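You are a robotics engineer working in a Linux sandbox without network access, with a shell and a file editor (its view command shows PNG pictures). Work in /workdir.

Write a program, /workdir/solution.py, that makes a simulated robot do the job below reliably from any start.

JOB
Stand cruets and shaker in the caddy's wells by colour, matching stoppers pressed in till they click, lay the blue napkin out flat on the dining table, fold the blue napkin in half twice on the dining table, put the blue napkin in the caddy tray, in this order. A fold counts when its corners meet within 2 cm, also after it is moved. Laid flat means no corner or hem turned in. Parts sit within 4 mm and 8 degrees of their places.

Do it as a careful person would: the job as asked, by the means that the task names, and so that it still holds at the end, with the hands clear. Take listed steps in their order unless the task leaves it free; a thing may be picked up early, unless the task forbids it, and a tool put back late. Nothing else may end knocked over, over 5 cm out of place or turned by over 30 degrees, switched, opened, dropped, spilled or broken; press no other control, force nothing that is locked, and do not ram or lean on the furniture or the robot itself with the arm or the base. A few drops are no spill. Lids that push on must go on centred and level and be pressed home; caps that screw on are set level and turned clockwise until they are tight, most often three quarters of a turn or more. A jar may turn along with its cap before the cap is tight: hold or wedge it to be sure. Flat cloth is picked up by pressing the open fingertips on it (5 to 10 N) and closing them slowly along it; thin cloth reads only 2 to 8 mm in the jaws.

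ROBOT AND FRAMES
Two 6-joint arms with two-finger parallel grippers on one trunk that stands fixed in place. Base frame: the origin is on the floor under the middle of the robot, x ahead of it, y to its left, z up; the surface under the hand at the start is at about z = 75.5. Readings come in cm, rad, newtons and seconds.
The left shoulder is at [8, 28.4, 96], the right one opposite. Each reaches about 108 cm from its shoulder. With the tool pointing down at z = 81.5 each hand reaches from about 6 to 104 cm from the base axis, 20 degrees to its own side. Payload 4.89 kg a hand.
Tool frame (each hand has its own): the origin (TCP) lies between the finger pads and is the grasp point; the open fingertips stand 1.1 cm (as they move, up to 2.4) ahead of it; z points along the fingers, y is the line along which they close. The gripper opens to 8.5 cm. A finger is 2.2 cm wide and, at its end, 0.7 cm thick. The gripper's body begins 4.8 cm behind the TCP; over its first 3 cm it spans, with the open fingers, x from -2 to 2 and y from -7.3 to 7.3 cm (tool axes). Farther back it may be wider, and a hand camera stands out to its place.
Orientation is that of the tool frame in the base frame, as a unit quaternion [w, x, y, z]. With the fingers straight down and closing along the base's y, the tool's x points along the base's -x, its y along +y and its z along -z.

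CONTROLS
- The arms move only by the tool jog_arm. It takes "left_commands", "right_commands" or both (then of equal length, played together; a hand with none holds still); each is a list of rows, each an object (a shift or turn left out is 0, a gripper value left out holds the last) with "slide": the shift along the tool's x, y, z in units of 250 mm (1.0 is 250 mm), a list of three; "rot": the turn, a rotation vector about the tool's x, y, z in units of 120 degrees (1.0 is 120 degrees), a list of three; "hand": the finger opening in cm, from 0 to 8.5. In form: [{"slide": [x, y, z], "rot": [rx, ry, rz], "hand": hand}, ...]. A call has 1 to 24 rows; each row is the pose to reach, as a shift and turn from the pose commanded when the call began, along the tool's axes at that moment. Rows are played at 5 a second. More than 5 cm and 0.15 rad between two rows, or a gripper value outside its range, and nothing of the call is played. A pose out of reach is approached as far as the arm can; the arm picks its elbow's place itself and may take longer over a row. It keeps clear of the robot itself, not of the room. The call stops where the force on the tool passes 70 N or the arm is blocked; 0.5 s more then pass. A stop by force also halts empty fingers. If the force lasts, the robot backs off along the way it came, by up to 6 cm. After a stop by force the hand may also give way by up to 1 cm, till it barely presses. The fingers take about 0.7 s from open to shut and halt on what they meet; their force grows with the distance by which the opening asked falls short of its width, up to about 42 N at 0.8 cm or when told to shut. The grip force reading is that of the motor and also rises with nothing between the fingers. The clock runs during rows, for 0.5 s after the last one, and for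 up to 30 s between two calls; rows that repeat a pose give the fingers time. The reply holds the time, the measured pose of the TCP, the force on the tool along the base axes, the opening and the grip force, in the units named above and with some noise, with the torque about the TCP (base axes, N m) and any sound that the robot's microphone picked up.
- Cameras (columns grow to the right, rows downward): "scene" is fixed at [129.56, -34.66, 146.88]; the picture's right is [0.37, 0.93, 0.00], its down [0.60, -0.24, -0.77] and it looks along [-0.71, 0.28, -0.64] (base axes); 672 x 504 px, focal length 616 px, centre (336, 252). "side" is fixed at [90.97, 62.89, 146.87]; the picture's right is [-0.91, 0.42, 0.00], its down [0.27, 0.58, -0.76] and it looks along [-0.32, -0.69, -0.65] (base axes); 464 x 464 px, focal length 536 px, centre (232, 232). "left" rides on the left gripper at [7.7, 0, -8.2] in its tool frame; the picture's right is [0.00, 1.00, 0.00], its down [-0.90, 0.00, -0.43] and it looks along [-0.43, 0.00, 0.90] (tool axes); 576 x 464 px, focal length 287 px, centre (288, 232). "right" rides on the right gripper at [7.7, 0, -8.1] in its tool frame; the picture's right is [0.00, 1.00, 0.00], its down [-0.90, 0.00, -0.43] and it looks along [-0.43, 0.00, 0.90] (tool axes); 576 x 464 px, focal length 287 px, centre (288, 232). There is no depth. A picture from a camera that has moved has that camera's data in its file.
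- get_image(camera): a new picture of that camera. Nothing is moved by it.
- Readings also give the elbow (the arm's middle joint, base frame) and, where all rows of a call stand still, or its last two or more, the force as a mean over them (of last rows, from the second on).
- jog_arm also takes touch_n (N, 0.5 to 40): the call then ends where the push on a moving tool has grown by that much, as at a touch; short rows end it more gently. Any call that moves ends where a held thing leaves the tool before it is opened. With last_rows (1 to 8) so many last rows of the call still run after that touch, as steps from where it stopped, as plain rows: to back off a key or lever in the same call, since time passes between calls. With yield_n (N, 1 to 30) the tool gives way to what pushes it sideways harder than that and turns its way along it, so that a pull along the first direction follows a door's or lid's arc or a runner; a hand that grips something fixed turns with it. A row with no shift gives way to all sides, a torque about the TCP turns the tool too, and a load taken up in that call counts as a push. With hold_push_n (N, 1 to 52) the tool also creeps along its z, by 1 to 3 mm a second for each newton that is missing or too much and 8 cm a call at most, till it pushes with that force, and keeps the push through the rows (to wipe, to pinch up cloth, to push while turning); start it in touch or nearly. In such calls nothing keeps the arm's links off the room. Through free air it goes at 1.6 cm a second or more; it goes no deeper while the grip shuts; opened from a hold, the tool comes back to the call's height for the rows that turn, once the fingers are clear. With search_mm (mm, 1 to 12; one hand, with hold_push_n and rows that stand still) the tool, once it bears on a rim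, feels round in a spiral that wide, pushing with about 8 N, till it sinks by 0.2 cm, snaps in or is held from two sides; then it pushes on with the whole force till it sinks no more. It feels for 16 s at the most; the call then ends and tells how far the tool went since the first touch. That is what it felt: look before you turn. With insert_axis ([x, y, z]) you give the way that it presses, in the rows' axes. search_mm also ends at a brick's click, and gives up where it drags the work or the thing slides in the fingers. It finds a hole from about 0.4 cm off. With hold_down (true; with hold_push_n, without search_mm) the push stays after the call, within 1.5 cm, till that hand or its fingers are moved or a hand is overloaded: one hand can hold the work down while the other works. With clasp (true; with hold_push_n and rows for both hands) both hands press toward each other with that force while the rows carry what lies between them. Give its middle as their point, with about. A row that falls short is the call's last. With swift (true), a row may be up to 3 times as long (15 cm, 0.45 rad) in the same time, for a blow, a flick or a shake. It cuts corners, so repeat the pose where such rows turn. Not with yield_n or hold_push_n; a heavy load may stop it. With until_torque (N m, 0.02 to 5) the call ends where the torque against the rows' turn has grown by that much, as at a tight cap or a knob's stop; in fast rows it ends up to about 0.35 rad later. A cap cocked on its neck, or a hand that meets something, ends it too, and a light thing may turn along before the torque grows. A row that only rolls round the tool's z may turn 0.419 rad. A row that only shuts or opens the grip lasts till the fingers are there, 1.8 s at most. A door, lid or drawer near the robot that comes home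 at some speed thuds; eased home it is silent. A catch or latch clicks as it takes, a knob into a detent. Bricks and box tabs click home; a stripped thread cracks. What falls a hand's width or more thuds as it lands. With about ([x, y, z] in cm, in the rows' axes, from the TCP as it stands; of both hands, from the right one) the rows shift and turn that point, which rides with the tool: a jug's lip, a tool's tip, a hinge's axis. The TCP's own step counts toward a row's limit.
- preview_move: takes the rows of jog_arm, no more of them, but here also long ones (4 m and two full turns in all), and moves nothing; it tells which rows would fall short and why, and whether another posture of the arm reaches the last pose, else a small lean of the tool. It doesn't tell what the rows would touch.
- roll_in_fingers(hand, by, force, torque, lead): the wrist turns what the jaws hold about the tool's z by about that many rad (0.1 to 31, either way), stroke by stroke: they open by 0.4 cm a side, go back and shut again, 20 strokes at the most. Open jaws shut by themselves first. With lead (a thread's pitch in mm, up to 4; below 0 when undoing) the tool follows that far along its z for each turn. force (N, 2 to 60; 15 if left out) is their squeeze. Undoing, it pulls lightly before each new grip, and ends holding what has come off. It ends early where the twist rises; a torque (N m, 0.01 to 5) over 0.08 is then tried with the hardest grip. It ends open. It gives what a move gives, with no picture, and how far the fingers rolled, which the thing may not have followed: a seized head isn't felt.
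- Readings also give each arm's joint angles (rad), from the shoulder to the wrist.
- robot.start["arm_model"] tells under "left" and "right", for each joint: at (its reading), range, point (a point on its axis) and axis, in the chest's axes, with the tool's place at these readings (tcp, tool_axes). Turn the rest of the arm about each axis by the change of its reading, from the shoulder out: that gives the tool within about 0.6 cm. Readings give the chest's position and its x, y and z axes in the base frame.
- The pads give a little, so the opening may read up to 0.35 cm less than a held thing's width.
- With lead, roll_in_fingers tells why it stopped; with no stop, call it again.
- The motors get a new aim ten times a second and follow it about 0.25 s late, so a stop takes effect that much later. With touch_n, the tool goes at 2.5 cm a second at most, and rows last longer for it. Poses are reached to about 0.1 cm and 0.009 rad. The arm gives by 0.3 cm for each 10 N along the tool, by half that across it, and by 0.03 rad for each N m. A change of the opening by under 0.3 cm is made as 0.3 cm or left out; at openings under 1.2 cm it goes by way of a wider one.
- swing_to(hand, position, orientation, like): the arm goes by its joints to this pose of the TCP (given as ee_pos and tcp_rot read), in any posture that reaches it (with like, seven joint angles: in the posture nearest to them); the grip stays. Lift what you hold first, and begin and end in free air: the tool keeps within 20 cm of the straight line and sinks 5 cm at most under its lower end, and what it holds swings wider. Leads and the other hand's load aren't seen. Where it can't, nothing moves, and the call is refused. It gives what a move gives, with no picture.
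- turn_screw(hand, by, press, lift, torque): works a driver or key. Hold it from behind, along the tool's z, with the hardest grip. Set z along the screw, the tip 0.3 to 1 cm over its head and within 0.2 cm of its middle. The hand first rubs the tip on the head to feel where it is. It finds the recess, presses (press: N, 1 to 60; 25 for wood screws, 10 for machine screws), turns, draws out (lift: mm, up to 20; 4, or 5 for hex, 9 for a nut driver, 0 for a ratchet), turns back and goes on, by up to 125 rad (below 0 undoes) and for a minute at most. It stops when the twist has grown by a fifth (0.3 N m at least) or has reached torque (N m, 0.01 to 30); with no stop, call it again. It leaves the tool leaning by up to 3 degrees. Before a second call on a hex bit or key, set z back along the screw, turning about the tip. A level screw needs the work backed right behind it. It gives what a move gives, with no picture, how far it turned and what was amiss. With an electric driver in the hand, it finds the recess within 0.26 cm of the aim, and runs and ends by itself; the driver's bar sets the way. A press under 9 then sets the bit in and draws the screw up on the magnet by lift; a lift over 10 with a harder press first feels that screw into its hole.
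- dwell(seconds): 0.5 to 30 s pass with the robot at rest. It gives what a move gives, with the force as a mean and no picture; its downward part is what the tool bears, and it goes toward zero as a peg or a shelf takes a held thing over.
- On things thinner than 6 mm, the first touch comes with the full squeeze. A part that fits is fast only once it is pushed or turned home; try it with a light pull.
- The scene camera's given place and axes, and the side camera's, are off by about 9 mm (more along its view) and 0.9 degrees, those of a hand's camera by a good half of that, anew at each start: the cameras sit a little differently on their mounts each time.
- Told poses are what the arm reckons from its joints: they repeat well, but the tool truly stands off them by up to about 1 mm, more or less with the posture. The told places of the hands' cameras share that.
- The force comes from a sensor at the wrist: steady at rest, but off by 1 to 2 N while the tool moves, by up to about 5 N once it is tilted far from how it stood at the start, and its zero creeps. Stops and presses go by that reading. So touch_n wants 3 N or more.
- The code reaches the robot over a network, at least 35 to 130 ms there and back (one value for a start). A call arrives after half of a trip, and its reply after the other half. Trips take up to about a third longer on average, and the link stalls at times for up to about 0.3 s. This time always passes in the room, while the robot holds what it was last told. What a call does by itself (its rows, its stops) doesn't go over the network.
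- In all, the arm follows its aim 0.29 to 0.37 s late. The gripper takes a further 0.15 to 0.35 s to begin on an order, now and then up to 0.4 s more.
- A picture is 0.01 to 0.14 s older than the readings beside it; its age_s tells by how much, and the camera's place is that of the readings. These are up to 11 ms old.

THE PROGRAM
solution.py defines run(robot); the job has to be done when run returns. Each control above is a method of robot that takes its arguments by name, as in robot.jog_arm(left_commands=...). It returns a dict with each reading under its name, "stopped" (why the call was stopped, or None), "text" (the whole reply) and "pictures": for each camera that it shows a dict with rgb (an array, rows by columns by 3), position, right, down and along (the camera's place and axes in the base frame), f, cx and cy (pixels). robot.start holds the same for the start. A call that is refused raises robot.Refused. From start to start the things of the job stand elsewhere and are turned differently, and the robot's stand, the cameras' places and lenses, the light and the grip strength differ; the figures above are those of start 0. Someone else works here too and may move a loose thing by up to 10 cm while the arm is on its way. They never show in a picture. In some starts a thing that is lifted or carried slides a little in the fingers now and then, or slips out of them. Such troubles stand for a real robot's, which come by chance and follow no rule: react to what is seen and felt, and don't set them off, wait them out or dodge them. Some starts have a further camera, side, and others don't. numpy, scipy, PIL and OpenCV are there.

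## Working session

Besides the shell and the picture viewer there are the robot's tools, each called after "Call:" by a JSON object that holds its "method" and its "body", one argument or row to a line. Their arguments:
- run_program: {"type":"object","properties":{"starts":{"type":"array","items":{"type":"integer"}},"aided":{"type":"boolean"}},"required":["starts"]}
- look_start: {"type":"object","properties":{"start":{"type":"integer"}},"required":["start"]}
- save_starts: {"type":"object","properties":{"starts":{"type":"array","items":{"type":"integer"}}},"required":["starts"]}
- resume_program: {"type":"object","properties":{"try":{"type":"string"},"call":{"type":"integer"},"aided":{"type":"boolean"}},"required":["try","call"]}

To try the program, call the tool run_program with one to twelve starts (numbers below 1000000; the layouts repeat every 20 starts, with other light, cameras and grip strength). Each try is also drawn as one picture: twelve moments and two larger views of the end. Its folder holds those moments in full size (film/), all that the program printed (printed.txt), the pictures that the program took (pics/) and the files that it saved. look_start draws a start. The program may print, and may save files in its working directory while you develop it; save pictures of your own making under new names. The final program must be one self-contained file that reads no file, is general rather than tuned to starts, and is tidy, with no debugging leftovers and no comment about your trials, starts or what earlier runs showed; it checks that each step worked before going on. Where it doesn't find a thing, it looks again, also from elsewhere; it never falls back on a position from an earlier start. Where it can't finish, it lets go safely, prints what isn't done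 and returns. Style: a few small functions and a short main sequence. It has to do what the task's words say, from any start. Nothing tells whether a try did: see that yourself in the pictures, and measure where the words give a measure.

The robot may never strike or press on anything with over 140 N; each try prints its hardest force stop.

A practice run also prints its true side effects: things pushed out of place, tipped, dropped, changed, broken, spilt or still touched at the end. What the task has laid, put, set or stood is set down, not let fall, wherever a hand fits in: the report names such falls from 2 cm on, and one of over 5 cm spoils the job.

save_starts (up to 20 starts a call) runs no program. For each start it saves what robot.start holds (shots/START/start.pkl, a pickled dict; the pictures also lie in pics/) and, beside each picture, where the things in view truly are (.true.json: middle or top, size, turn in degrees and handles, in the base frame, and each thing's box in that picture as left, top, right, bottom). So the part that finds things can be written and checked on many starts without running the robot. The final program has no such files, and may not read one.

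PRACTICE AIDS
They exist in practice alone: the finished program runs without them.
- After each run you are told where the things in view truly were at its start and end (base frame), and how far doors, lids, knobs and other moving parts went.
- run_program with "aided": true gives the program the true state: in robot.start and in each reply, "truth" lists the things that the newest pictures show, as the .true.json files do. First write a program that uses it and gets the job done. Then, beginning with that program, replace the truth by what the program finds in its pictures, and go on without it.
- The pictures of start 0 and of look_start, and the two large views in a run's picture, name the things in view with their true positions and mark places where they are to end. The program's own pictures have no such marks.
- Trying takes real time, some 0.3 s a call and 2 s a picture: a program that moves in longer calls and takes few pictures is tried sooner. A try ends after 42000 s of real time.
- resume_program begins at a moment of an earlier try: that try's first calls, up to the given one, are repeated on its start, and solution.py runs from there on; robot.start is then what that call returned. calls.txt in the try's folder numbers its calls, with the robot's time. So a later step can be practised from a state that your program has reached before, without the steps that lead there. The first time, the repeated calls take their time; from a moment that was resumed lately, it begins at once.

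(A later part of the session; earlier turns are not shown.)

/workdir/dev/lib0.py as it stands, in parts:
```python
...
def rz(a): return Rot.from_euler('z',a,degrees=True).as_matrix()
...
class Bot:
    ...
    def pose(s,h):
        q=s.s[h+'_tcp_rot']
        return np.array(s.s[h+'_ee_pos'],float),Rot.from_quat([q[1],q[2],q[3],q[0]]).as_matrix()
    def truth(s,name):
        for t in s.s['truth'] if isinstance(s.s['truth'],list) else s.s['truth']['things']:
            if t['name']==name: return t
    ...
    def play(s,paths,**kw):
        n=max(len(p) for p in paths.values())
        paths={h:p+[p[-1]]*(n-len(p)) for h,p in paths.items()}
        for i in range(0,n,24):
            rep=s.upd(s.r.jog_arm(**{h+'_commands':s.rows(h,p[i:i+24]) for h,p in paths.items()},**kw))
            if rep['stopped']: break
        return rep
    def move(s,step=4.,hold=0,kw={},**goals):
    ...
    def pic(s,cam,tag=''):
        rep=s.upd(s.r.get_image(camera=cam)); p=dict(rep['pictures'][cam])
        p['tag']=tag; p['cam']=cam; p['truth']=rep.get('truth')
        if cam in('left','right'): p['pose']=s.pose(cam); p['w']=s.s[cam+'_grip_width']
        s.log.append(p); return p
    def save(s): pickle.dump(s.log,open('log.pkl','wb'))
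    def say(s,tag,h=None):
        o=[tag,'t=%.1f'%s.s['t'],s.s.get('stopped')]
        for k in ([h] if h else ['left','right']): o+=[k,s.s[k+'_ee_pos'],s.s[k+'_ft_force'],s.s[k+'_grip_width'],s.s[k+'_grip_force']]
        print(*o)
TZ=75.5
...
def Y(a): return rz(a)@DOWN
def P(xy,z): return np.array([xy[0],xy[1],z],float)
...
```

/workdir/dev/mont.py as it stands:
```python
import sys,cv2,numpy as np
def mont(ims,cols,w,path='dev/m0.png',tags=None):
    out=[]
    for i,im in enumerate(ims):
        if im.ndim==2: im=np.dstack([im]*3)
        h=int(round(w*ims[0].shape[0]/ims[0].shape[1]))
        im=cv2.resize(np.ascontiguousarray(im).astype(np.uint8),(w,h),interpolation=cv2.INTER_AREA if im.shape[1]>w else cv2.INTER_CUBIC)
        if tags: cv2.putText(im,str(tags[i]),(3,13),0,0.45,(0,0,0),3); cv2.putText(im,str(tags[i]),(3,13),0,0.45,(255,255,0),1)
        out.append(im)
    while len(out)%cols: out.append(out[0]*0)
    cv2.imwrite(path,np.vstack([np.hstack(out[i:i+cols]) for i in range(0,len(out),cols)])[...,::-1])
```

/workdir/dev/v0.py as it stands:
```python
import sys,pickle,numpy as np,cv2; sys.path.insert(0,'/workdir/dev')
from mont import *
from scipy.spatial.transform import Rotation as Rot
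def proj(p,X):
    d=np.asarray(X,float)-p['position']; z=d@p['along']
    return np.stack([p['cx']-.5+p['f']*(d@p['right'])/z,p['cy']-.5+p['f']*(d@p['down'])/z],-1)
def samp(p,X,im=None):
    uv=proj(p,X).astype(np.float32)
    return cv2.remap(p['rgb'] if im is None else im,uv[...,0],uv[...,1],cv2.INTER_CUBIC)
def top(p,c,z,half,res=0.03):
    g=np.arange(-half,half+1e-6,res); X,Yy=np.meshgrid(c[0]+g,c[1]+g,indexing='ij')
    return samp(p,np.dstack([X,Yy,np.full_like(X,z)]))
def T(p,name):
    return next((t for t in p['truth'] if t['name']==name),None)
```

View /workdir/dev/m0.png

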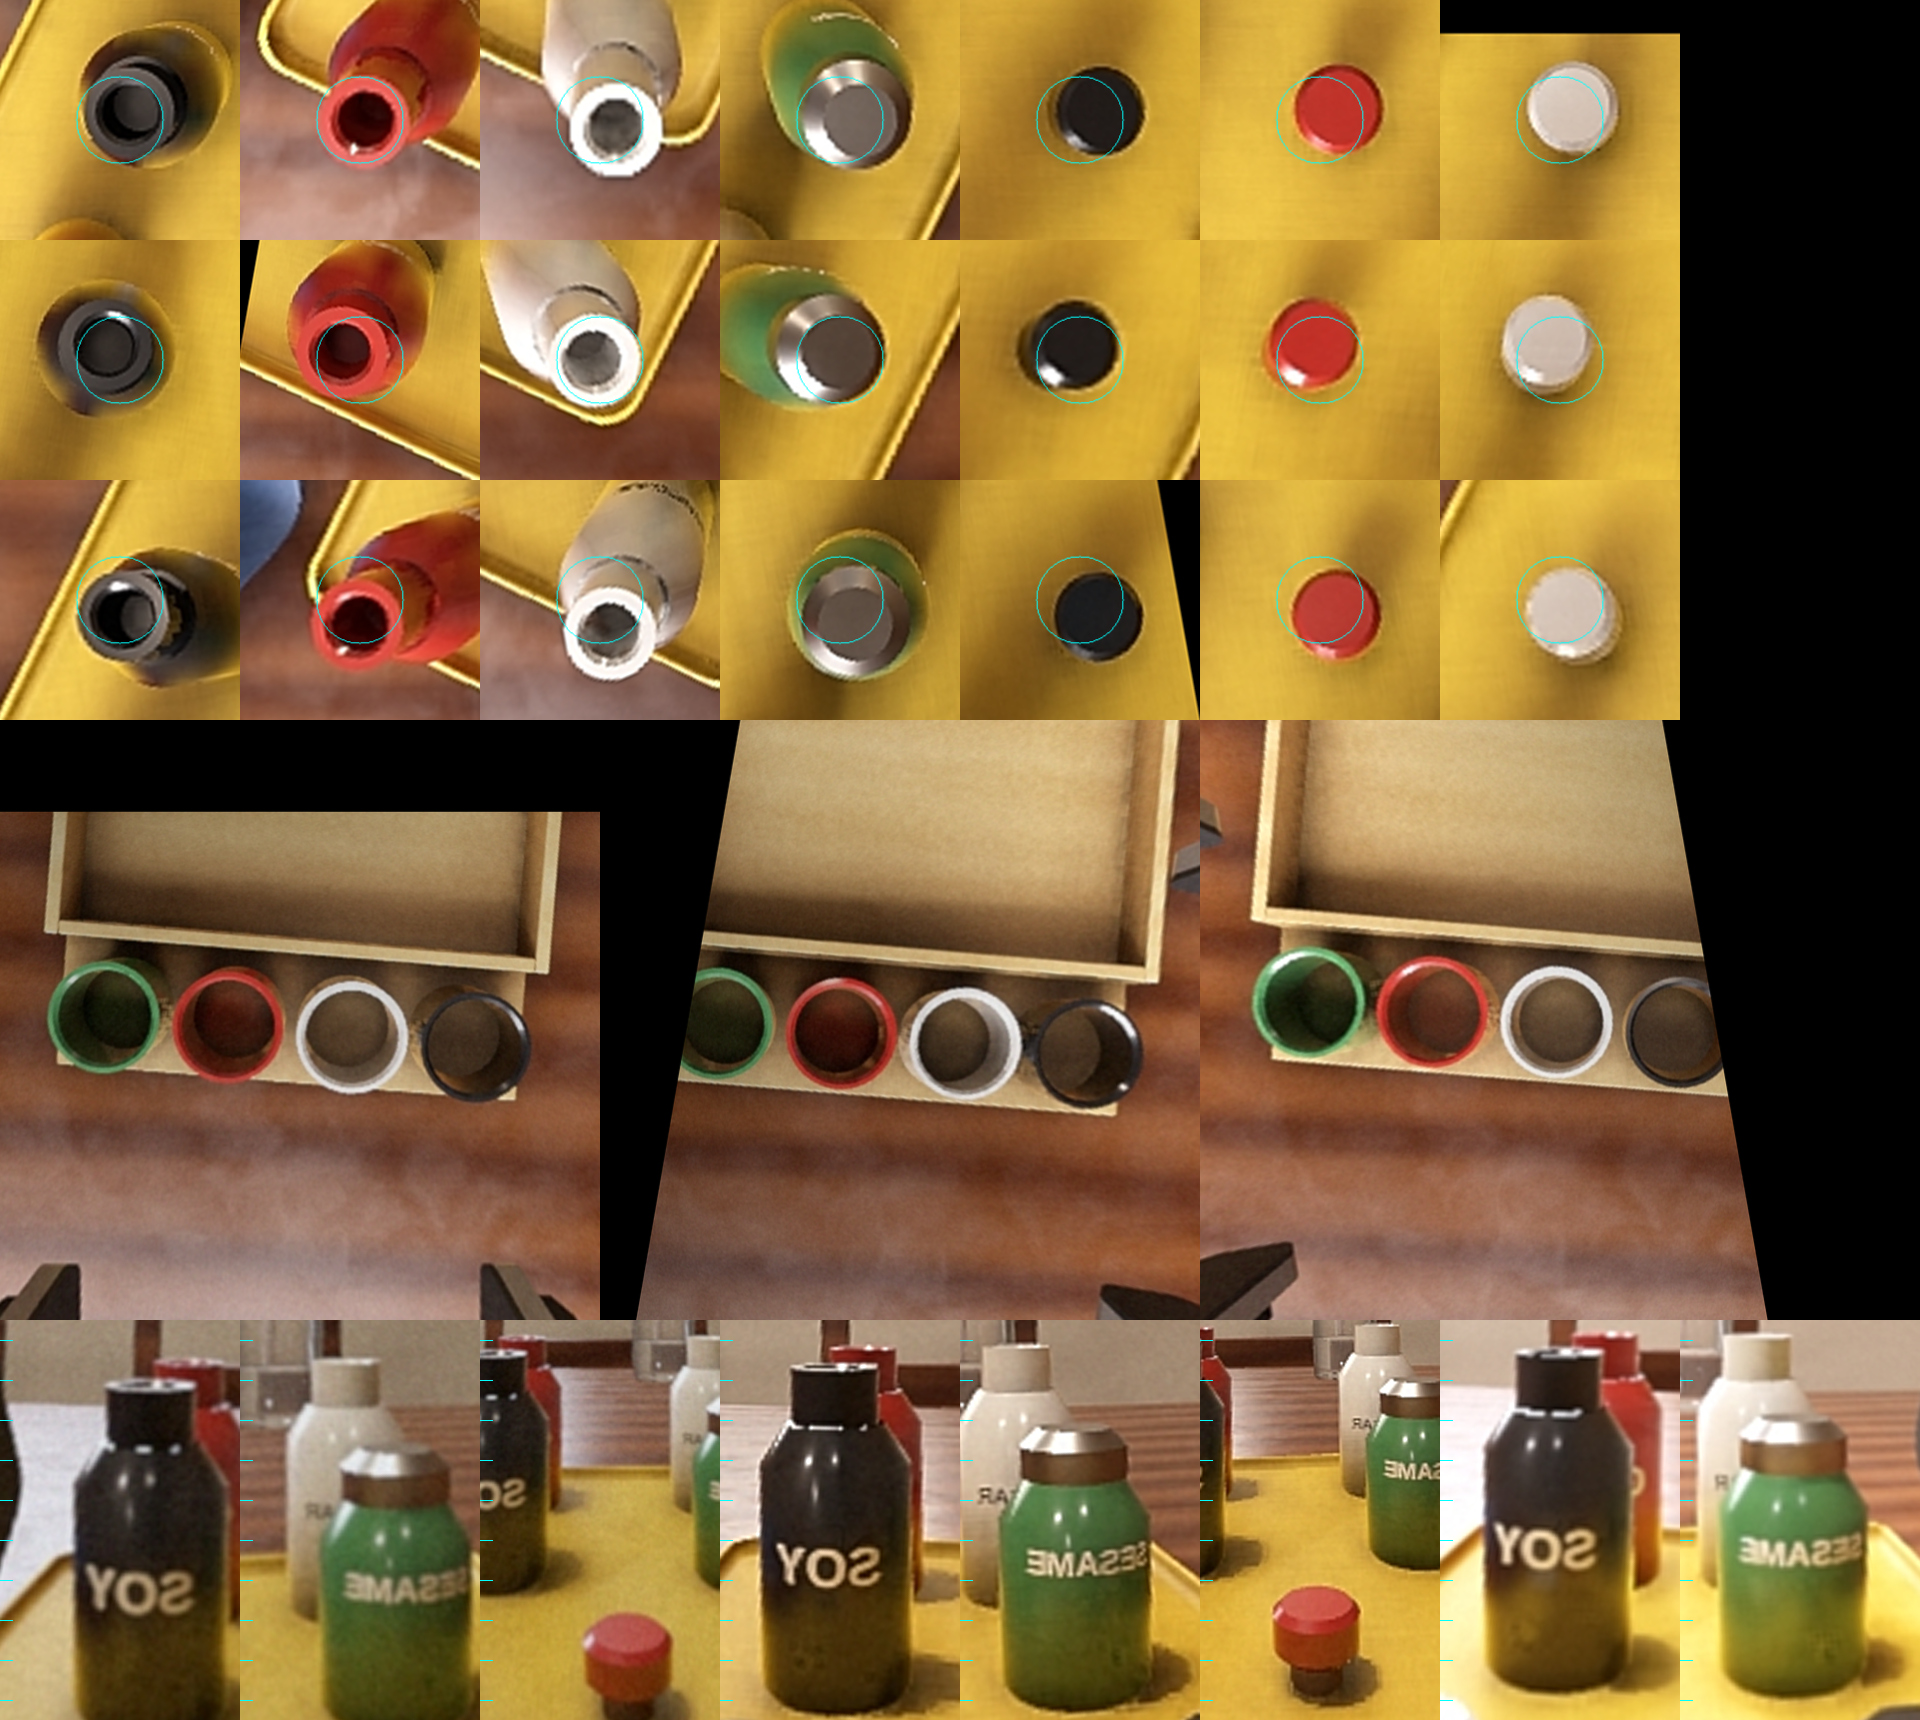

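```bash
cd /workdir; cat >> dev/v0.py <<'E'
from scipy.optimize import least_squares
def fixcam(p,e):
    A=np.array([p['right'],p['down'],p['along']]).T
    B=A@Rot.from_rotvec(e[3:]).as_matrix()
    return dict(p,position=p['position']+A@e[:3],right=B[:,0],down=B[:,1],along=B[:,2])
def onz(p,uv,z):
    uv=np.asarray(uv,float)
    d=p['along']+((uv[...,:1]+.5-p['cx'])*p['right']+(uv[...,1:]+.5-p['cy'])*p['down'])/p['f']
    return p['position']+d*((z-p['position'][2])/d[...,2:])
def orient(im,s=1.2,eps=1.5):
    f=cv2.GaussianBlur(np.sqrt(im.astype(np.float32))*16,(0,0),s)
    gx,gy=np.gradient(f,axis=(0,1))
    J=((gx+1j*gy)**2).sum(2); m=np.sqrt(np.abs(J))
    return J/(m*(m+eps)+1e-6)
def ringk(radii,res,w=0.06):
    n=int(max(radii)/res)+4; g=np.arange(-n,n+1)*res; Z=g[:,None]+1j*g; r=np.abs(Z)
    k=sum(np.exp(-.5*((r-a)/w)**2) for a in radii)
    return k/k.sum()*(Z/(r+1e-9))**2
def ringmap(J,radii,res):
    k=ringk(radii,res)
    return cv2.filter2D(J.real.astype(np.float32),-1,k.real.astype(np.float32))+cv2.filter2D(J.imag.astype(np.float32),-1,k.imag.astype(np.float32))
def circle(p,c,z,radii,search=1.,res=0.04,eps=6):
    half=res*int((search+max(radii)+.3)/res); M=ringmap(orient(top(p,c,z,half,res),eps=eps),radii,res)
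    n=M.shape[0]//2; g=np.arange(-n,n+1)*res
    M[np.hypot(g[:,None],g)>search]=-1
    i,j=np.unravel_index(M.argmax(),M.shape)
    return np.array([c[0]+g[i],c[1]+g[j],z]),M.max()
E
cat > dev/t1.py <<'E'
from v0 import *
for s in (0,6,8,11,12,16):
    L=pickle.load(open(f'/workdir/runs/015_start{s}/log.pkl','rb'))
    obs=[];tr=[]
    N=[('soy cruet',[1.1,.68]),('chili cruet',[1.1,.68]),('vinegar cruet',[1.1,.68]),('black stopper',[1.08]),('red stopper',[1.08]),('white stopper',[1.08])]
    for k,(n,r) in enumerate(N):
        for i in (0,2,4):
            p=L[i]; t=T(p,n)
            if t is None: continue
            z=t['foot_top_z'][1]-(.2 if 'stop' in n else 0)
            c,sc=circle(p,t['centre'],z,r,1.3); obs.append((p,k,proj(p,c),z,sc))
        tr.append(T(L[0],n)['centre'][:2])
    tr=np.array(tr)
    def res(x): 
        return np.concatenate([(onz(fixcam(p,x[:6]),uv,z)[:2]-x[6+2*k:8+2*k])/.04 for p,k,uv,z,_ in obs]+[x[:3]/.5,x[3:6]/.009])
    r=least_squares(res,np.r_[np.zeros(6),tr.ravel()],loss='soft_l1'); x=r.x
    print(s,'L',x[:3].round(2),np.degrees(x[3:6]).round(2),'rms',(r.fun[:-6].std()*.04).round(3),'err',(x[6:].reshape(-1,2)-tr).mean(0).round(2),(x[6:].reshape(-1,2)-tr).std(0).round(2),'minsc',min(o[4] for o in obs).round(2))
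    t=T(L[1],'table caddy'); Rc=Rot.from_euler('z',t['yaw']+90,degrees=True)
    obs=[]
    for k in range(4):
        for i in (1,3,5):
            p=L[i]; c0=np.array(t['centre'])+Rc.apply([10.4,5.1*(k-1.5),0]); uv=proj(p,[c0[0],c0[1],78.2])
            if uv[1]<25: continue
            best=max((circle(p,c0,78.2,[a,a+.3],1.3)+(a,) for a in np.arange(1.8,2.2,.03)),key=lambda v:v[1])
            obs.append((p,k,proj(p,best[0]),best[1],best[2]))
    def res(x):
        o=[]
        for p,k,uv,sc,a in obs:
            q=fixcam(p,x[:6]); w=np.array(t['centre'])+Rc.apply([x[7],x[8]*(k-1.5)+x[10],0])
            o.append((onz(q,uv,x[6])[:2]-w[:2])/.04)
            o.append([(a*(q['position'][2]-x[6])/(p['position'][2]-78.2)-x[9])/.04])
        return np.concatenate(o+[x[:3]/.5,x[3:6]/.009])
    r=least_squares(res,np.r_[np.zeros(6),78.2,10.4,5.1,2,0],loss='soft_l1'); x=r.x
    print(s,'R',x[:3].round(2),np.degrees(x[3:6]).round(2),'rms',(r.fun[:-6].std()*.04).round(3),'z,off,pitch,r,dy',x[6:].round(2),'minsc',min(o[3] for o in obs).round(2))
E
cd dev; python3 t1.py
```

```text
0 L [-0.69  0.34  0.04] [ 0.04 -0.1  -0.01] rms 0.013 err [ 0.04 -0.05] [0.06 0.06] minsc 0.51
0 R [0.49 0.54 0.19] [-0.35 -0.01  0.09] rms 0.019 z,off,pitch,r,dy [8.022e+01 1.010e+01 4.800e+00 1.840e+00 3.000e-02] minsc 0.56
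6 L [-0.1  -0.36  0.11] [0.65 0.24 0.13] rms 0.019 err [ 0.03 -0.02] [0.08 0.03] minsc 0.45
6 R [0.41 2.27 0.36] [ 0.17 -0.08  0.13] rms 0.03 z,off,pitch,r,dy [89.06 10.12  2.59  1.   -0.  ] minsc 0.48
8 L [-0.07 -0.35  0.18] [-0.15  0.01 -0.02] rms 0.024 err [-0.02 -0.04] [0.07 0.06] minsc 0.53
8 R [-0.21  0.45  0.18] [-0.16  0.01  0.25] rms 0.016 z,off,pitch,r,dy [ 8.069e+01  1.014e+01  4.560e+00  1.750e+00 -6.000e-02] minsc 0.54
11 L [ 0.02 -0.42 -0.16] [0.56 0.42 0.17] rms 0.025 err [-0.   -0.05] [0.06 0.06] minsc 0.45
11 R [0.07 0.8  0.27] [ 0.08 -0.13 -0.04] rms 0.025 z,off,pitch,r,dy [83.07 10.19  4.01  1.54 -0.13] minsc 0.55
12 L [-0.38  0.1   0.5 ] [-0.09 -0.04  0.01] rms 0.018 err [ 0.14 -0.06] [0.06 0.05] minsc 0.49
12 R [0.37 0.41 0.16] [-0.13 -0.06  0.27] rms 0.018 z,off,pitch,r,dy [8.154e+01 1.027e+01 4.170e+00 1.590e+00 6.000e-02] minsc 0.47
16 L [-0.22  0.66  0.28] [-0.21 -0.38 -0.14] rms 0.025 err [-0.07  0.01] [0.23 0.15] minsc 0.42
16 R [0.24 0.62 0.21] [-0.23 -0.15  0.38] rms 0.023 z,off,pitch,r,dy [79.52 10.11  5.11  1.97  0.09] minsc 0.3
```

```bash
cd /workdir/dev; cat > t2.py <<'E'
from v0 import *
np.set_printoptions(suppress=True,linewidth=200)
for s in (0,6,8,11,12,16):
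  L=pickle.load(open(f'/workdir/runs/015_start{s}/log.pkl','rb'))
  t=T(L[1],'table caddy'); Rc=Rot.from_euler('z',t['yaw']+90,degrees=True)
  x=np.r_[np.zeros(6),78.2,10.2,5.1,2,0]
  for it in range(3):
    obs=[]
    for k in range(4):
        for i in (1,3,5,7):
            if i==7 and it==0: continue
            p=L[i]; q=fixcam(p,x[:6]); c0=np.array(t['centre'])+Rc.apply([x[7],x[8]*(k-1.5),0]); uv=proj(q,[c0[0],c0[1],x[6]])
            if uv[1]<25: continue
            best=max((circle(q,c0,x[6],[a,a+.3],1.3)+(a,) for a in np.arange(1.8,2.2,.02)),key=lambda v:v[1])
            obs.append((p,k,proj(q,best[0]),best[1],best[2]/(q['position'][2]-x[6])))
    def res(x):
        o=[]
        for p,k,uv,sc,a in obs:
            q=fixcam(p,x[:6]); w=np.array(t['centre'])+Rc.apply([x[7],x[8]*(k-1.5)+x[10],0])
            o.append((onz(q,uv,x[6])[:2]-w[:2])/.04)
            o.append([(a*(q['position'][2]-x[6])-x[9])/.04])
        return np.concatenate(o+[x[:3]/.5,x[3:6]/.009,[(x[6]-78.2)/(.01 if it==0 else 1)]])
    r=least_squares(res,x,loss='soft_l1'); x=r.x
  print(s,'R',x[:3].round(2),np.degrees(x[3:6]).round(2),'rms',(r.fun[:-7].std()*.04).round(3),'z,off,pitch,r,dy',x[6:].round(2),'minsc',min(o[3] for o in obs).round(2))
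E
python3 t2.py
```

```text
0 R [0.6  0.47 0.35] [ 0.51 -0.2   0.13] rms 0.029 z,off,pitch,r,dy [78.48 10.12  5.21  1.98  0.02] minsc 0.52
6 R [0.9  0.31 1.05] [ 0.78 -0.14 -0.01] rms 0.034 z,off,pitch,r,dy [78.49 10.24  5.2   1.97  0.03] minsc 0.55
8 R [-0.32  0.03  0.33] [0.14 0.22 0.29] rms 0.043 z,off,pitch,r,dy [78.27 10.17  5.12  1.96 -0.07] minsc 0.54
11 R [-0.    0.44 -0.18] [1.34 0.09 0.08] rms 0.051 z,off,pitch,r,dy [78.64 10.25  5.25  2.   -0.17] minsc 0.5
12 R [ 0.51  0.07 -0.32] [ 0.58 -0.23  0.07] rms 0.041 z,off,pitch,r,dy [78.21 10.33  5.08  1.93  0.04] minsc 0.44
16 R [0.13 0.67 0.33] [0.4  0.2  0.39] rms 0.052 z,off,pitch,r,dy [78.72 10.12  5.3   2.02  0.08] minsc 0.52
```

```bash
cd /workdir; cat > dev/e21.py <<'E'
def T(b,n): return b.truth(n)
def pick(b,h,name,yaw,grip,wopen,up):
    t=None
    for k in range(3):
        b.pic(h,'find '+name); t=T(b,name)
        if t is None: b.pic('scene','find '+name); t=T(b,name)
        c=t['centre']
        b.move(**{h:(P(c,88),Y(yaw),wopen)})
        b.pic(h,'over '+name); t2=T(b,name) or t
        if np.hypot(*(np.array(t2['centre'])-c)[:2])>.15: print('MOVED',name,c,t2['centre'],t2['tilt'],b.s['t'])
        c=t2['centre']; z=t2['foot_top_z'][0]+grip
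        if t2['tilt']>10: print('LYING',t2); raise SystemExit
        b.move(**{h:(P(c,88),Y(yaw),wopen)})
        b.move(**{h:(P(c,z),Y(yaw),wopen)},step=3,hold=1)
        b.move(**{h:(None,None,0)})
        w=b.s[h+'_grip_width']; print('grip',h,name,w,b.s[h+'_grip_force'],b.s[h+'_ft_force'])
        if w>1:
            r=b.move(**{h:(P(c,up),None)})
            if r['stopped']: print('LIFT',r['text'])
            return
        b.move(**{h:(None,None,wopen)}); b.move(**{h:(P(c,92),None)})
def carry(b,h,p,yaw,name):
    r=b.move(**{h:(p,Y(yaw))})
    if r['stopped'] or b.s[h+'_grip_width']<1:
        print('CARRY',name,r['stopped'],r['text'][:400]); b.move(**{h:(None,None)},hold=4); b.pic('scene','lost'); b.pic(h,'lost'); print(T(b,name)); return False
    return True
def put(b,h,xy,z,wopen,name):
    r=b.move(**{h:(P(xy,z+1),None)},step=3)
    if r['stopped']: print('DOWN',r['text'][:300])
    r=b.move(**{h:(P(xy,z-.4),None)},step=.25,kw=dict(touch_n=3))
    print('put',name,round(b.pose(h)[0][2]-z,2),b.s[h+'_ft_force'],r['stopped'])
    b.move(**{h:(None,None,wopen)})
    b.move(**{h:(P(xy,90),None)})
def sound(r): return [l for l in r['text'].split('\n') if 'sound' in l.lower() or 'click' in l.lower()]
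def run(robot):
    b=Bot(robot)
    try: job(b)
    except SystemExit: pass
    finally: b.save()
def job(b):
    cd=T(b,'table caddy'); tb=np.array(T(b,'dining table')['top']); cy=cd['yaw']+90
    well={n:np.array(cd['centre'])+rz(cy)@[10.2,5.2*(k-1.5),0] for k,n in enumerate(['sesame shaker','chili cruet','vinegar cruet','soy cruet'])}
    relay=tb+[-33,-5,0]
    LP=P(relay+[8,30,0],95); RP=P(relay+[8,-30,0],95)
    for n in ['soy cruet','sesame shaker','chili cruet','vinegar cruet']:
        for k in range(3):
            pick(b,'left',n,0,5.15,6,90.5)
            if not carry(b,'left',P(relay,90.5),0,n): continue
            put(b,'left',relay,TZ+5.15,6,n); b.move(left=(LP,Y(0),8.5)); break
        for k in range(3):
            pick(b,'right',n,90,5.15,6,90.5)
            if not carry(b,'right',P(well[n],90.5),90+cy,n): continue
            b.move(right=(P(well[n],84.3),None),step=3)
            r=b.move(right=(P(well[n],80.9),None),step=.4,kw=dict(touch_n=4))
            b.say('well '+n,'right')
            if b.pose('right')[0][2]>82:
                r=b.play({'right':[(*b.pose('right'),0)]*3},hold_push_n=8,search_mm=5); print(r['text'][:300]); b.say('search','right')
            b.move(right=(None,None,5.2)); b.move(right=(P(well[n],92),None)); b.pic('right','set'); print(T(b,n),well[n].round(2)); break
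    for n,c in [('white stopper','vinegar cruet'),('red stopper','chili cruet'),('black stopper','soy cruet')]:
        for k in range(3):
            pick(b,'left',n,0,3.35,4,88)
            if not carry(b,'left',P(relay,88),0,n): continue
            put(b,'left',relay,TZ+3.35,4,n); b.move(left=(LP,Y(0),8.5)); break
        for k in range(3):
            pick(b,'right',n,90,3.35,4,89)
            if not carry(b,'right',P(well[c],89),90+cy,n): continue
            b.pic('right','hold'); w=np.array(T(b,c)['centre']); print(T(b,n)['centre'],w)
            b.move(right=(P(w,88),None))
            r=b.move(right=(P(w,86),None),step=.3,kw=dict(touch_n=4)); b.say('neck','right'); print(sound(r))
            r=b.play({'right':[(*b.pose('right'),0)]*3},hold_push_n=45,search_mm=4); print(r['text'][:330]); b.say('search','right'); print(sound(r))
            b.move(right=(None,None,4)); b.move(right=(P(w,92),None)); b.pic('right','set'); print(T(b,n)); break
    print(r.keys())
E
cat dev/lib0.py dev/e21.py > solution.py
```

```text
(no output)
```

Call:
{"method": "run_program", "body": {
  "starts": [0],
  "aided": true
}}

```text
start 0: the program ran to its end; ended at 307 s after 188 calls; force stops 0; side effects: none; picture: runs/016_start0/film.png
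truly, at the start (base frame, cm): table caddy middle [66.0, -36.0, 77.0], turned -90.0 degrees; soy cruet middle [63.3, 21.5, 80.0], turned -90.0 degrees; vinegar cruet middle [70.8, 30.5, 80.0], turned -90.0 degrees; chili cruet middle [70.8, 21.5, 80.0], turned -90.0 degrees; sesame shaker middle [63.3, 30.5, 79.2], turned -90.0 degrees; black stopper middle [55.8, 31.6, 77.0], turned -90.0 degrees; white stopper middle [55.8, 20.6, 77.0], turned -90.0 degrees; red stopper middle [55.8, 26.1, 77.0], turned -90.0 degrees; blue napkin middle [66.5, -2.9, 77.4], its own corners [[57.6, -9.1, 75.7], [60.0, -0.1, 75.6], [64.3, 11.3, 77.3], [77.2, -8.7, 75.6]], 33% lying open; dining table top [85.0, -5.0, 75.5], turned 90.0 degrees; caddy tray top [62.9, -36.0, 76.1], turned -90.0 degrees; yellow drying tray middle [62.8, 26.0, 76.0], turned -90.0 degrees
truly, at the end (base frame, cm): table caddy middle [66.1, -36.0, 77.0], turned -90.0 degrees; soy cruet middle [76.3, -28.2, 80.1], turned -91.0 degrees; vinegar cruet middle [76.3, -33.4, 80.1], turned -90.0 degrees; chili cruet middle [76.3, -38.6, 80.1], turned -92.0 degrees; sesame shaker middle [76.3, -43.8, 79.3], turned -90.0 degrees; black stopper middle [76.3, -28.2, 84.4], turned -91.0 degrees; white stopper middle [76.3, -33.4, 84.4], turned -91.0 degrees; red stopper middle [76.3, -38.6, 84.4], turned -88.0 degrees; blue napkin middle [66.5, -2.9, 77.4], its own corners [[57.6, -9.1, 75.7], [60.0, -0.1, 75.6], [64.3, 11.3, 77.3], [77.2, -8.7, 75.6]], 33% lying open; dining table top [85.0, -5.0, 75.5], turned 90.0 degrees; caddy tray top [63.0, -36.0, 76.1], turned -90.0 degrees; yellow drying tray middle [62.8, 26.0, 76.0], turned -90.0 degrees
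t
grip right red stopper 2.16 41.9 [-0.7, 0.4, -0.5]
[76.2, -38.7, 86.6] [ 76.3 -38.7  80.1]
neck t=234.6 stopped in row 8 (right hand): the force on the tool changed by as much as was asked; the commanded pose now lies on the row's line, as far along as the tool got right [76.3, -38.69, 86.75] [-0.5, -0.4, 1.7] 2.16 41.9
[]
t: 251.9
left_ee_pos: [59.84, 20.03, 95.07]
left_tcp_rot: [-0.001, -0.004, 1.0, 0.001]
left_ft_force: [0.0, -0.4, 0.0]
left_mean force: [0.07, -0.43, 0.02]
left_torque: [0.06, 0.0, -0.01]
left_grip_width: 8.51
left_grip_force: 0.0
left_joint angles: [0.155, 0.278, 0.0, 1.759, 2.035, 1.573, 0.164]
left_elbow: [17.4, 39.54, 136.9]
search t=251.9 None right [76.28, -38.72, 86.74] [-0.9, 0.3, 7.7] 2.16 42.0
[]
{'name': 'red stopper', 'centre': [76.3, -38.6, 84.4], 'size': [2.2, 2.1, 2.0], 'yaw': -88.0, 'tilt': 0, 'foot_top_z': [83.4, 85.4]}
grip left black stopper 2.21 41.9 [-0.2, 0.0, 0.3]
put black stopper -0.04 [0.4, -0.3, 0.3] stopped in row 6 (left hand): the force on the tool changed by as much as was asked; the commanded pose now lies on the row's line, as far along as the tool got
grip right black stopper 2.16 41.7 [-0.1, -0.2, -0.2]
[76.1, -28.3, 86.6] [ 76.4 -28.2  80.1]
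neck t=286.8 stopped in row 7 (right hand): the force on the tool changed by as much as was asked; the commanded pose now lies on the row's line, as far along as the tool got right [76.43, -28.21, 86.72] [-0.6, -0.6, 0.4] 2.16 41.8
[]
t: 304.1
left_ee_pos: [59.97, 20.03, 94.89]
left_tcp_rot: [0.0, 0.0, 1.0, -0.004]
left_ft_force: [-0.6, -1.0, -0.2]
left_mean force: [-0.44, -0.96, -0.12]
left_torque: [0.14, -0.07, 0.0]
left_grip_width: 8.51
left_grip_force: 0.0
left_joint angles: [0.152, 0.279, 0.0, 1.763, 2.044, 1.564, 0.15]
left_elbow: [17.49, 39.48, 136.9]

search t=304.1 None right [76.4, -28.23, 86.71] [-3.3, 0.2, 7.4] 2.16 41.9
[]
{'name': 'black stopper', 'centre': [76.3, -28.2, 84.4], 'size': [2.2, 2.1, 2.0], 'yaw': -91.0, 'tilt': 0, 'foot_top_z': [83.4, 85.4]}
dict_keys(['stopped', 'text', 't', 'left_ee_pos', 'left_tcp_rot', 'left_ft_force', 'left_mean force', 'left_torque', 'left_grip_width', 'left_grip_force', 'left_joint angles', 'left_elbow', 'right_ee_pos', 'right_tcp_rot', 'right_ft_force', 'right_mean force', 'right_torque', 'right_grip_width', 'right_grip_force', 'right_joint angles', 'right_elbow', "right joints allow a turn about the tool's z of", 'the right tool went since the first touch', 'chest position', 'chest axes', 'truth', 'pictures'])
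```

```bash
cd /workdir; cat runs/016_start0/printed.txt | cut -c1-260
```

```text
grip left soy cruet 3.81 42.0 [0.1, 0.4, 0.6]
put soy cruet 0.09 [-0.5, -0.2, 0.6] stopped in row 6 (left hand): the force on the tool changed by as much as was asked; the commanded pose now lies on the row's line, as far along as the tool got
grip right soy cruet 3.81 41.4 [-0.5, 0.0, 0.5]
well soy cruet t=34.7 stopped in row 9 (right hand): the force on the tool changed by as much as was asked; the commanded pose now lies on the row's line, as far along as the tool got right [76.25, -28.2, 81.3] [-0.4, 0.2, 1.4] 3.81 41.7
{'name': 'soy cruet', 'centre': [76.3, -28.2, 80.1], 'size': [3.8, 3.8, 8.0], 'yaw': -90.0, 'tilt': 0, 'foot_top_z': [76.1, 84.1]} [ 76.2 -28.2  77. ]
grip left sesame shaker 3.81 41.8 [0.0, -0.8, 0.6]
put sesame shaker 0.12 [-0.3, -0.5, 0.6] stopped in row 6 (left hand): the force on the tool changed by as much as was asked; the commanded pose now lies on the row's line, as far along as the tool got
grip right sesame shaker 3.81 41.9 [0.2, 0.2, 0.4]
well sesame shaker t=72.0 stopped in row 9 (right hand): the force on the tool changed by as much as was asked; the commanded pose now lies on the row's line, as far along as the tool got right [76.19, -43.8, 81.26] [0.1, 0.5, 1.1] 3.81 41.4
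{'name': 'sesame shaker', 'centre': [76.2, -43.8, 79.3], 'size': [3.8, 3.8, 6.4], 'yaw': -90.0, 'tilt': 0, 'foot_top_z': [76.1, 82.5]} [ 76.2 -43.8  77. ]
grip left chili cruet 3.81 41.7 [0.2, 0.0, 0.6]
put chili cruet 0.02 [0.3, -0.4, 0.6] stopped in row 6 (left hand): the force on the tool changed by as much as was asked; the commanded pose now lies on the row's line, as far along as the tool got
grip right chili cruet 3.81 41.6 [-0.2, 0.1, 0.5]
well chili cruet t=108.6 stopped in row 9 (right hand): the force on the tool changed by as much as was asked; the commanded pose now lies on the row's line, as far along as the tool got right [76.21, -38.65, 81.33] [-0.5, 0.6, 1.5] 3.81 41.1
{'name': 'chili cruet', 'centre': [76.3, -38.6, 80.1], 'size': [3.8, 3.8, 8.0], 'yaw': -91.0, 'tilt': 0, 'foot_top_z': [76.1, 84.1]} [ 76.2 -38.6  77. ]
grip left vinegar cruet 3.81 41.7 [-0.5, 0.4, 0.6]
put vinegar cruet -0.02 [0.0, -0.1, 0.7] stopped in row 6 (left hand): the force on the tool changed by as much as was asked; the commanded pose now lies on the row's line, as far along as the tool got
grip right vinegar cruet 3.81 41.9 [-0.3, 0.0, 0.4]
well vinegar cruet t=146.5 stopped in row 9 (right hand): the force on the tool changed by as much as was asked; the commanded pose now lies on the row's line, as far along as the tool got right [76.23, -33.4, 81.26] [-0.8, 0.2, 0.8] 3.81 41.1
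{'name': 'vinegar cruet', 'centre': [76.3, -33.4, 80.1], 'size': [3.8, 3.8, 8.0], 'yaw': -91.0, 'tilt': 0, 'foot_top_z': [76.1, 84.1]} [ 76.2 -33.4  77. ]
grip left white stopper 2.21 42.4 [0.4, 0.5, 0.9]
put white stopper 0.01 [0.1, -0.2, 0.5] stopped in row 6 (left hand): the force on the tool changed by as much as was asked; the commanded pose now lies on the row's line, as far along as the tool got
grip right white stopper 2.13 42.5 [-0.4, 0.0, 0.3]
[76.3, -33.5, 86.8] [ 76.3 -33.4  80.1]
neck t=180.9 stopped in row 7 (right hand): the force on the tool changed by as much as was asked; the commanded pose now lies on the row's line, as far along as the tool got right [76.32, -33.37, 86.72] [0.3, -0.4, 1.6] 2.13 41.9
[]
t: 198.2
left_ee_pos: [60.01, 20.02, 94.92]
left_tcp_rot: [-0.001, 0.0, 1.0, -0.001]
left_ft_force: [0.0, 0.5, 0.0]
left_mean force: [0.08, 0.53, -0.19]
left_torque: [-0.06, -0.01, 0.01]
left_grip_width: 8.48
left_grip_force: 0.1
left_joint angles: [0.154, 0.283, 0.0, 1.758, 2.037, 1.569, 0.154]
left_elbow: [17.61, 39.5, 136.78]
search t=198.2 None right [76.34, -33.35, 86.71] [-1.7, -1.6, 7.6] 2.13 42.3
[]
{'name': 'white stopper', 'centre': [76.3, -33.4, 84.4], 'size': [2.2, 2.1, 2.0], 'yaw': -90.0, 'tilt': 0, 'foot_top_z': [83.4, 85.4]}
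grip left red stopper 2.21 41.2 [0.0, -0.2, -0.3]
put red stopper 0.03 [0.4, 0.1, 0.5] stopped in row 6 (left hand): the force on the tool changed by as much as was asked; the commanded pose now lies on the row's line, as far along as the tool got
grip right red stopper 2.16 41.9 [-0.7, 0.4, -0.5]
[76.2, -38.7, 86.6] [ 76.3 -38.7  80.1]
neck t=234.6 stopped in row 8 (right hand): the force on the tool changed by as much as was asked; the commanded pose now lies on the row's line, as far along as the tool got right [76.3, -38.69, 86.75] [-0.5, -0.4, 1.7] 2.16 41.9
[]
t: 251.9
left_ee_pos: [59.84, 20.03, 95.07]
left_tcp_rot: [-0.001, -0.004, 1.0, 0.001]
left_ft_force: [0.0, -0.4, 0.0]
left_mean force: [0.07, -0.43, 0.02]
left_torque: [0.06, 0.0, -0.01]
left_grip_width: 8.51
left_grip_force: 0.0
left_joint angles: [0.155, 0.278, 0.0, 1.759, 2.035, 1.573, 0.164]
left_elbow: [17.4, 39.54, 136.9]
search t=251.9 None right [76.28, -38.72, 86.74] [-0.9, 0.3, 7.7] 2.16 42.0
[]
{'name': 'red stopper', 'centre': [76.3, -38.6, 84.4], 'size': [2.2, 2.1, 2.0], 'yaw': -88.0, 'tilt': 0, 'foot_top_z': [83.4, 85.4]}
grip left black stopper 2.21 41.9 [-0.2, 0.0, 0.3]
put black stopper -0.04 [0.4, -0.3, 0.3] stopped in row 6 (left hand): the force on the tool changed by as much as was asked; the commanded pose now lies on the row's line, as far along as the tool got
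grip right black stopper 2.16 41.7 [-0.1, -0.2, -0.2]
[76.1, -28.3, 86.6] [ 76.4 -28.2  80.1]
neck t=286.8 stopped in row 7 (right hand): the force on the tool changed by as much as was asked; the commanded pose now lies on the row's line, as far along as the tool got right [76.43, -28.21, 86.72] [-0.6, -0.6, 0.4] 2.16 41.8
[]
t: 304.1
left_ee_pos: [59.97, 20.03, 94.89]
left_tcp_rot: [0.0, 0.0, 1.0, -0.004]
left_ft_force: [-0.6, -1.0, -0.2]
left_mean force: [-0.44, -0.96, -0.12]
left_torque: [0.14, -0.07, 0.0]
left_grip_width: 8.51
left_grip_force: 0.0
left_joint angles: [0.152, 0.279, 0.0, 1.763, 2.044, 1.564, 0.15]
left_elbow: [17.49, 39.48, 136.9]

search t=304.1 None right [76.4, -28.23, 86.71] [-3.3, 0.2, 7.4] 2.16 41.9
[]
{'name': 'black stopper', 'centre': [76.3, -28.2, 84.4], 'size': [2.2, 2.1, 2.0], 'yaw': -91.0, 'tilt': 0, 'foot_top_z': [83.4, 85.4]}
dict_keys(['stopped', 'text', 't', 'left_ee_pos', 'left_tcp_rot', 'left_ft_force', 'left_mean force', 'left_torque', 'left_grip_width', 'left_grip_force', 'left_joint angles', 'left_elbow', 'right_ee_pos', 'right_tcp_rot', 'right_ft_force', 'right_mean force',
```

```bash
cd /workdir; grep -n "search_mm\|touch_n" runs/016_start0/calls.txt | cut -c1-150 | tail -9; cat > dev/e22.py <<'E'
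def run(robot):
    b=Bot(robot); b.say('start','right')
    for F in (12,25,38,50):
        r=b.play({'right':[(*b.pose('right'),0)]*6},hold_push_n=F); b.say('push%d'%F,'right')
        print({k:v for k,v in r.items() if not k.startswith(('left','right_','chest','truth','pic','text'))})
        b.pic('right'); print(b.truth('white stopper'))
    p=b.pose('right')[0]
    b.move(right=(P(p,86.7),None),hold=2); b.say('back','right')
    b.move(right=(P(p,86.8),None),hold=2); b.say('pull','right')
    b.move(right=(None,None,4)); b.move(right=(P(p,92),None)); b.pic('right'); print(b.truth('white stopper'),b.truth('vinegar cruet'))
    b.save()
E
cat dev/lib0.py dev/e22.py > solution.py
```

```text
(no output)
```

```bash
cd /workdir; sed -n '108,130p' runs/016_start0/calls.txt | cut -c1-150
```

```text
108 152.2 s jog_arm
109 153.7 s jog_arm
110 155.2 s jog_arm
111 156.6 s jog_arm
112 159.1 s jog_arm
113 160.5 s jog_arm
114 162.4 s jog_arm
115 163.7 s jog_arm
116 165.1 s jog_arm
117 167.4 s jog_arm
118 167.4 s get_image
119 170.0 s jog_arm
120 170.2 s get_image
121 171.1 s jog_arm
122 172.8 s jog_arm
123 174.1 s jog_arm
124 175.4 s jog_arm
125 178.0 s jog_arm
126 178.1 s get_image
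127 179.0 s jog_arm
128 180.9 s jog_arm
129 198.2 s jog_arm
130 200.2 s jog_arm
```

Call:
{"method": "resume_program", "body": {
  "try": "016_start0",
  "call": 128,
  "aided": true
}}

```text
start 0: the program ran to its end; ended at 195 s after 13 calls; force stops 0; side effects: none; picture: runs/017_start0/film.png
truly, at the start (base frame, cm): table caddy middle [66.0, -36.0, 77.0], turned -90.0 degrees; soy cruet middle [63.3, 21.5, 80.0], turned -90.0 degrees; vinegar cruet middle [70.8, 30.5, 80.0], turned -90.0 degrees; chili cruet middle [70.8, 21.5, 80.0], turned -90.0 degrees; sesame shaker middle [63.3, 30.5, 79.2], turned -90.0 degrees; black stopper middle [55.8, 31.6, 77.0], turned -90.0 degrees; white stopper middle [55.8, 20.6, 77.0], turned -90.0 degrees; red stopper middle [55.8, 26.1, 77.0], turned -90.0 degrees; blue napkin middle [66.5, -2.9, 77.4], its own corners [[57.6, -9.1, 75.7], [60.0, -0.1, 75.6], [64.3, 11.3, 77.3], [77.2, -8.7, 75.6]], 33% lying open; dining table top [85.0, -5.0, 75.5], turned 90.0 degrees; caddy tray top [62.9, -36.0, 76.1], turned -90.0 degrees; yellow drying tray middle [62.8, 26.0, 76.0], turned -90.0 degrees
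truly, at the end (base frame, cm): table caddy middle [66.1, -36.0, 77.0], turned -90.0 degrees; soy cruet middle [76.4, -28.2, 80.1], turned -90.0 degrees; vinegar cruet middle [76.4, -33.4, 80.1], turned -90.0 degrees; chili cruet middle [76.4, -38.6, 80.1], turned -91.0 degrees; sesame shaker middle [76.3, -43.8, 79.3], turned -90.0 degrees; black stopper middle [55.8, 31.6, 77.0], turned -90.0 degrees; white stopper middle [76.4, -33.4, 84.4], turned -90.0 degrees; red stopper middle [55.8, 26.1, 77.0], turned -90.0 degrees; blue napkin middle [66.5, -2.9, 77.4], its own corners [[57.6, -9.1, 75.7], [60.0, -0.1, 75.6], [64.3, 11.3, 77.3], [77.2, -8.7, 75.6]], 33% lying open; dining table top [85.0, -5.0, 75.5], turned 90.0 degrees; caddy tray top [63.0, -36.0, 76.1], turned -90.0 degrees; yellow drying tray middle [62.8, 26.0, 76.0], turned -90.0 degrees
start t=180.9 stopped in row 7 (right hand): the force on the tool changed by as much as was asked; the commanded pose now lies on the row's line, as far along as the tool got right [76.33, -33.33, 86.74] [0.3, -0.4, 1.6] 2.13 41.4
push12 t=182.9 None right [76.37, -33.35, 86.71] [-2.3, -0.4, 10.5] 2.13 41.8
{'stopped': None, 't': 182.9, "right joints allow a turn about the tool's z of": [4.712, -1.396]}
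{'name': 'white stopper', 'centre': [76.4, -33.4, 84.4], 'size': [2.2, 2.1, 2.0], 'yaw': -90.0, 'tilt': 0, 'foot_top_z': [83.4, 85.4]}
push25 t=184.9 None right [76.37, -33.41, 86.57] [-5.6, -1.2, 25.7] 2.16 41.7
{'stopped': None, 't': 184.9, "right joints allow a turn about the tool's z of": [4.712, -1.396], 'heard': 'snap'}
{'name': 'white stopper', 'centre': [76.4, -33.4, 84.3], 'size': [2.2, 2.1, 2.0], 'yaw': -90.0, 'tilt': 1, 'foot_top_z': [83.3, 85.3]}
push38 t=186.9 None right [76.36, -33.38, 86.38] [-8.8, -0.9, 38.3] 2.13 41.2
{'stopped': None, 't': 186.9, "right joints allow a turn about the tool's z of": [4.712, -1.396]}
{'name': 'white stopper', 'centre': [76.4, -33.4, 84.3], 'size': [2.2, 2.1, 2.0], 'yaw': -90.0, 'tilt': 0, 'foot_top_z': [83.3, 85.3]}
push50 t=188.9 None right [76.39, -33.37, 86.35] [-11.4, -1.3, 50.2] 2.13 41.6
{'stopped': None, 't': 188.9, "right joints allow a turn about the tool's z of": [4.712, -1.396]}
{'name': 'white stopper', 'centre': [76.5, -33.4, 84.3], 'size': [2.2, 2.1, 2.0], 'yaw': -90.0, 'tilt': 1, 'foot_top_z': [83.3, 85.3]}
back t=190.3 None right [76.38, -33.36, 86.36] [-8.2, -1.6, 41.8] 2.13 42.0
pull t=191.6 None right [76.41, -33.38, 86.36] [-7.8, -1.4, 34.5] 2.13 42.4
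{'name': 'white stopper', 'centre': [76.4, -33.4, 84.4], 'size': [2.2, 2.1, 2.0], 'yaw': -90.0, 'tilt': 0, 'foot_top_z': [83.4, 85.4]} {'name': 'vinegar cruet', 'centre': [76.4, -33.4, 80.1], 'size': [3.8, 3.8, 8.0], 'yaw': -90.0, 'tilt': 0, 'foot_top_z': [76.1, 84.1]}
```

```bash
cd /workdir; cat > dev/e23.py <<'E'
def T(b,n): return b.truth(n)
class Skip(Exception): pass
def brief(t): return t and (t['centre'],t['tilt'])
def pick(b,h,name,yaw,grip,wopen,up,c):
    for k in range(3):
        b.move(**{h:(P(c,88),Y(yaw),wopen)})
        b.pic(h,'over '+name); t2=T(b,name)
        if t2 is None:
            b.pic('scene','find'); t2=T(b,name)
            if t2 is None: print('UNSEEN',name); raise Skip
        if np.hypot(*(np.array(t2['centre'])-c)[:2])>.2: print('MOVED',h,name,np.round(c,1),brief(t2),b.s['t'])
        c=np.array(t2['centre']); z=t2['foot_top_z'][0]+grip
        if t2['tilt']>10: print('LYING',name,brief(t2)); raise Skip
        if np.hypot(*(b.pose(h)[0]-c)[:2])>.3: b.move(**{h:(P(c,88),Y(yaw),wopen)})
        r=b.move(**{h:(P(c,z),Y(yaw),wopen)},step=3,hold=1)
        if r['stopped']: print('DESC',r['stopped'])
        b.move(**{h:(None,None,0)})
        w=b.s[h+'_grip_width']
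        if w>1:
            r=b.move(**{h:(P(c,up),None)})
            if r['stopped'] or b.s[h+'_grip_width']<1:
                lost(b,h,name,r,'LIFT'); c=np.array(T(b,name)['centre']); continue
            return
        print('MISS',h,name,b.s['t'])
        b.move(**{h:(None,None,wopen)}); b.move(**{h:(P(c,92),None)})
    raise Skip
def lost(b,h,name,r,tag):
    print(tag,h,name,b.s['t'],r['stopped'],r.get('heard'),b.s[h+'_ee_pos'],b.s[h+'_grip_width'])
    r=b.move(**{h:(P(b.pose(h)[0],94),None,8.5)},hold=6); b.pic(h,'lost')
    if not T(b,name): b.pic('scene','lost')
    print('  ->',brief(T(b,name)),r.get('heard'))
    if not T(b,name): raise Skip
def carry(b,h,p,yaw,name):
    r=b.move(**{h:(p,Y(yaw))})
    if r['stopped'] or b.s[h+'_grip_width']<1:
        lost(b,h,name,r,'CARRY'); return False
    b.pic(h,'held'); t=T(b,name)
    if t:
        d=np.array(t['centre'])-b.pose(h)[0]; d[2]=t['foot_top_z'][0]-b.pose(h)[0][2]+(3.35 if 'stop' in name else 5.15)
        if np.abs(d).max()>.2 or t['tilt']>1: print('SLID',h,name,d.round(2),t['tilt'],b.s['t'],b.s[h+'_grip_width'])
    return True
def put(b,h,xy,z,wopen,name):
    r=b.move(**{h:(P(xy,z+1.5),None)},step=3)
    r=b.move(**{h:(P(xy,z-.6),None)},step=.4,kw=dict(touch_n=3))
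    if abs(b.pose(h)[0][2]-z)>.2: print('put',name,round(b.pose(h)[0][2]-z,2),b.s[h+'_grip_width'],r['stopped'][:60] if r['stopped'] else None)
    b.move(**{h:(None,None,wopen)})
    b.move(**{h:(P(xy,90),None)})
def run(robot):
    b=Bot(robot)
    try: job(b)
    finally: b.save()
def job(b):
    cd=T(b,'table caddy'); tb=np.array(T(b,'dining table')['top']); cy=cd['yaw']+90
    well={n:np.array(cd['centre'])+rz(cy)@[10.2,5.2*(k-1.5),0] for k,n in enumerate(['sesame shaker','chili cruet','vinegar cruet','soy cruet'])}
    pos={t['name']:np.array(t['centre']) for t in b.s['truth'] if 'centre' in t}
    relay=tb+[-33,-5,0]
    LP=P(relay+[8,30,0],95); RP=P(relay+[8,-30,0],95)
    for n,c in [('soy cruet',0),('sesame shaker',0),('chili cruet',0),('vinegar cruet',0),('white stopper','vinegar cruet'),('red stopper','chili cruet'),('black stopper','soy cruet')]:
      g,w,up=(3.35,4,89) if c else (5.15,6,90.5)
      try:
        at=pos[n]
        for k in range(3):
            pick(b,'left',n,0,g,w,up,at)
            if not carry(b,'left',P(relay,up),0,n): at=np.array(T(b,n)['centre']); continue
            put(b,'left',relay,TZ+g,w,n); b.move(left=(LP,Y(0),8.5)); break
        at=relay
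        for k in range(3):
            pick(b,'right',n,90,g,w,up,at)
            tg=well[c or n]
            if not carry(b,'right',P(tg,up),90+cy,n): at=np.array(T(b,n)['centre']); continue
            t=T(b,'table caddy')
            if t and np.abs(np.array(t['centre'])-cd['centre']).max()>.4: print('CADDY',brief(t))
            if not c:
                b.move(right=(P(tg,84.3),None),step=3)
                r=b.move(right=(P(tg,80.9),None),step=.5,kw=dict(touch_n=4))
                if abs(b.pose('right')[0][2]-81.3)>.2: print('well',n,b.s['right_ee_pos'],b.s['right_grip_width'])
                if b.pose('right')[0][2]>83:
                    r=b.play({'right':[(*b.pose('right'),0)]*3},hold_push_n=8,search_mm=5); print('search',b.s['right_ee_pos'])
                b.move(right=(None,None,5.2))
            else:
                b.move(right=(P(tg,86),None),step=.5,kw=dict(touch_n=4)); z=b.pose('right')[0][2]
                for F in (15,25,35,50):
                    r=b.play({'right':[(*b.pose('right'),0)]*4},hold_push_n=F)
                    if r.get('heard'): break
                print(n[:3],z,F,r.get('heard'))
                b.move(right=(b.pose('right')[0]+[0,0,F*.03],None)); b.move(right=(None,None,4))
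            b.move(right=(P(tg,92),None)); break
      except Skip:
        b.move(left=(P(b.pose('left')[0],95),None),right=(P(b.pose('right')[0],95),None)); b.move(left=(LP,Y(0),8.5),right=(RP,Y(0),8.5))
E
cat dev/lib0.py dev/e23.py > solution.py
```

```text
(no output)
```

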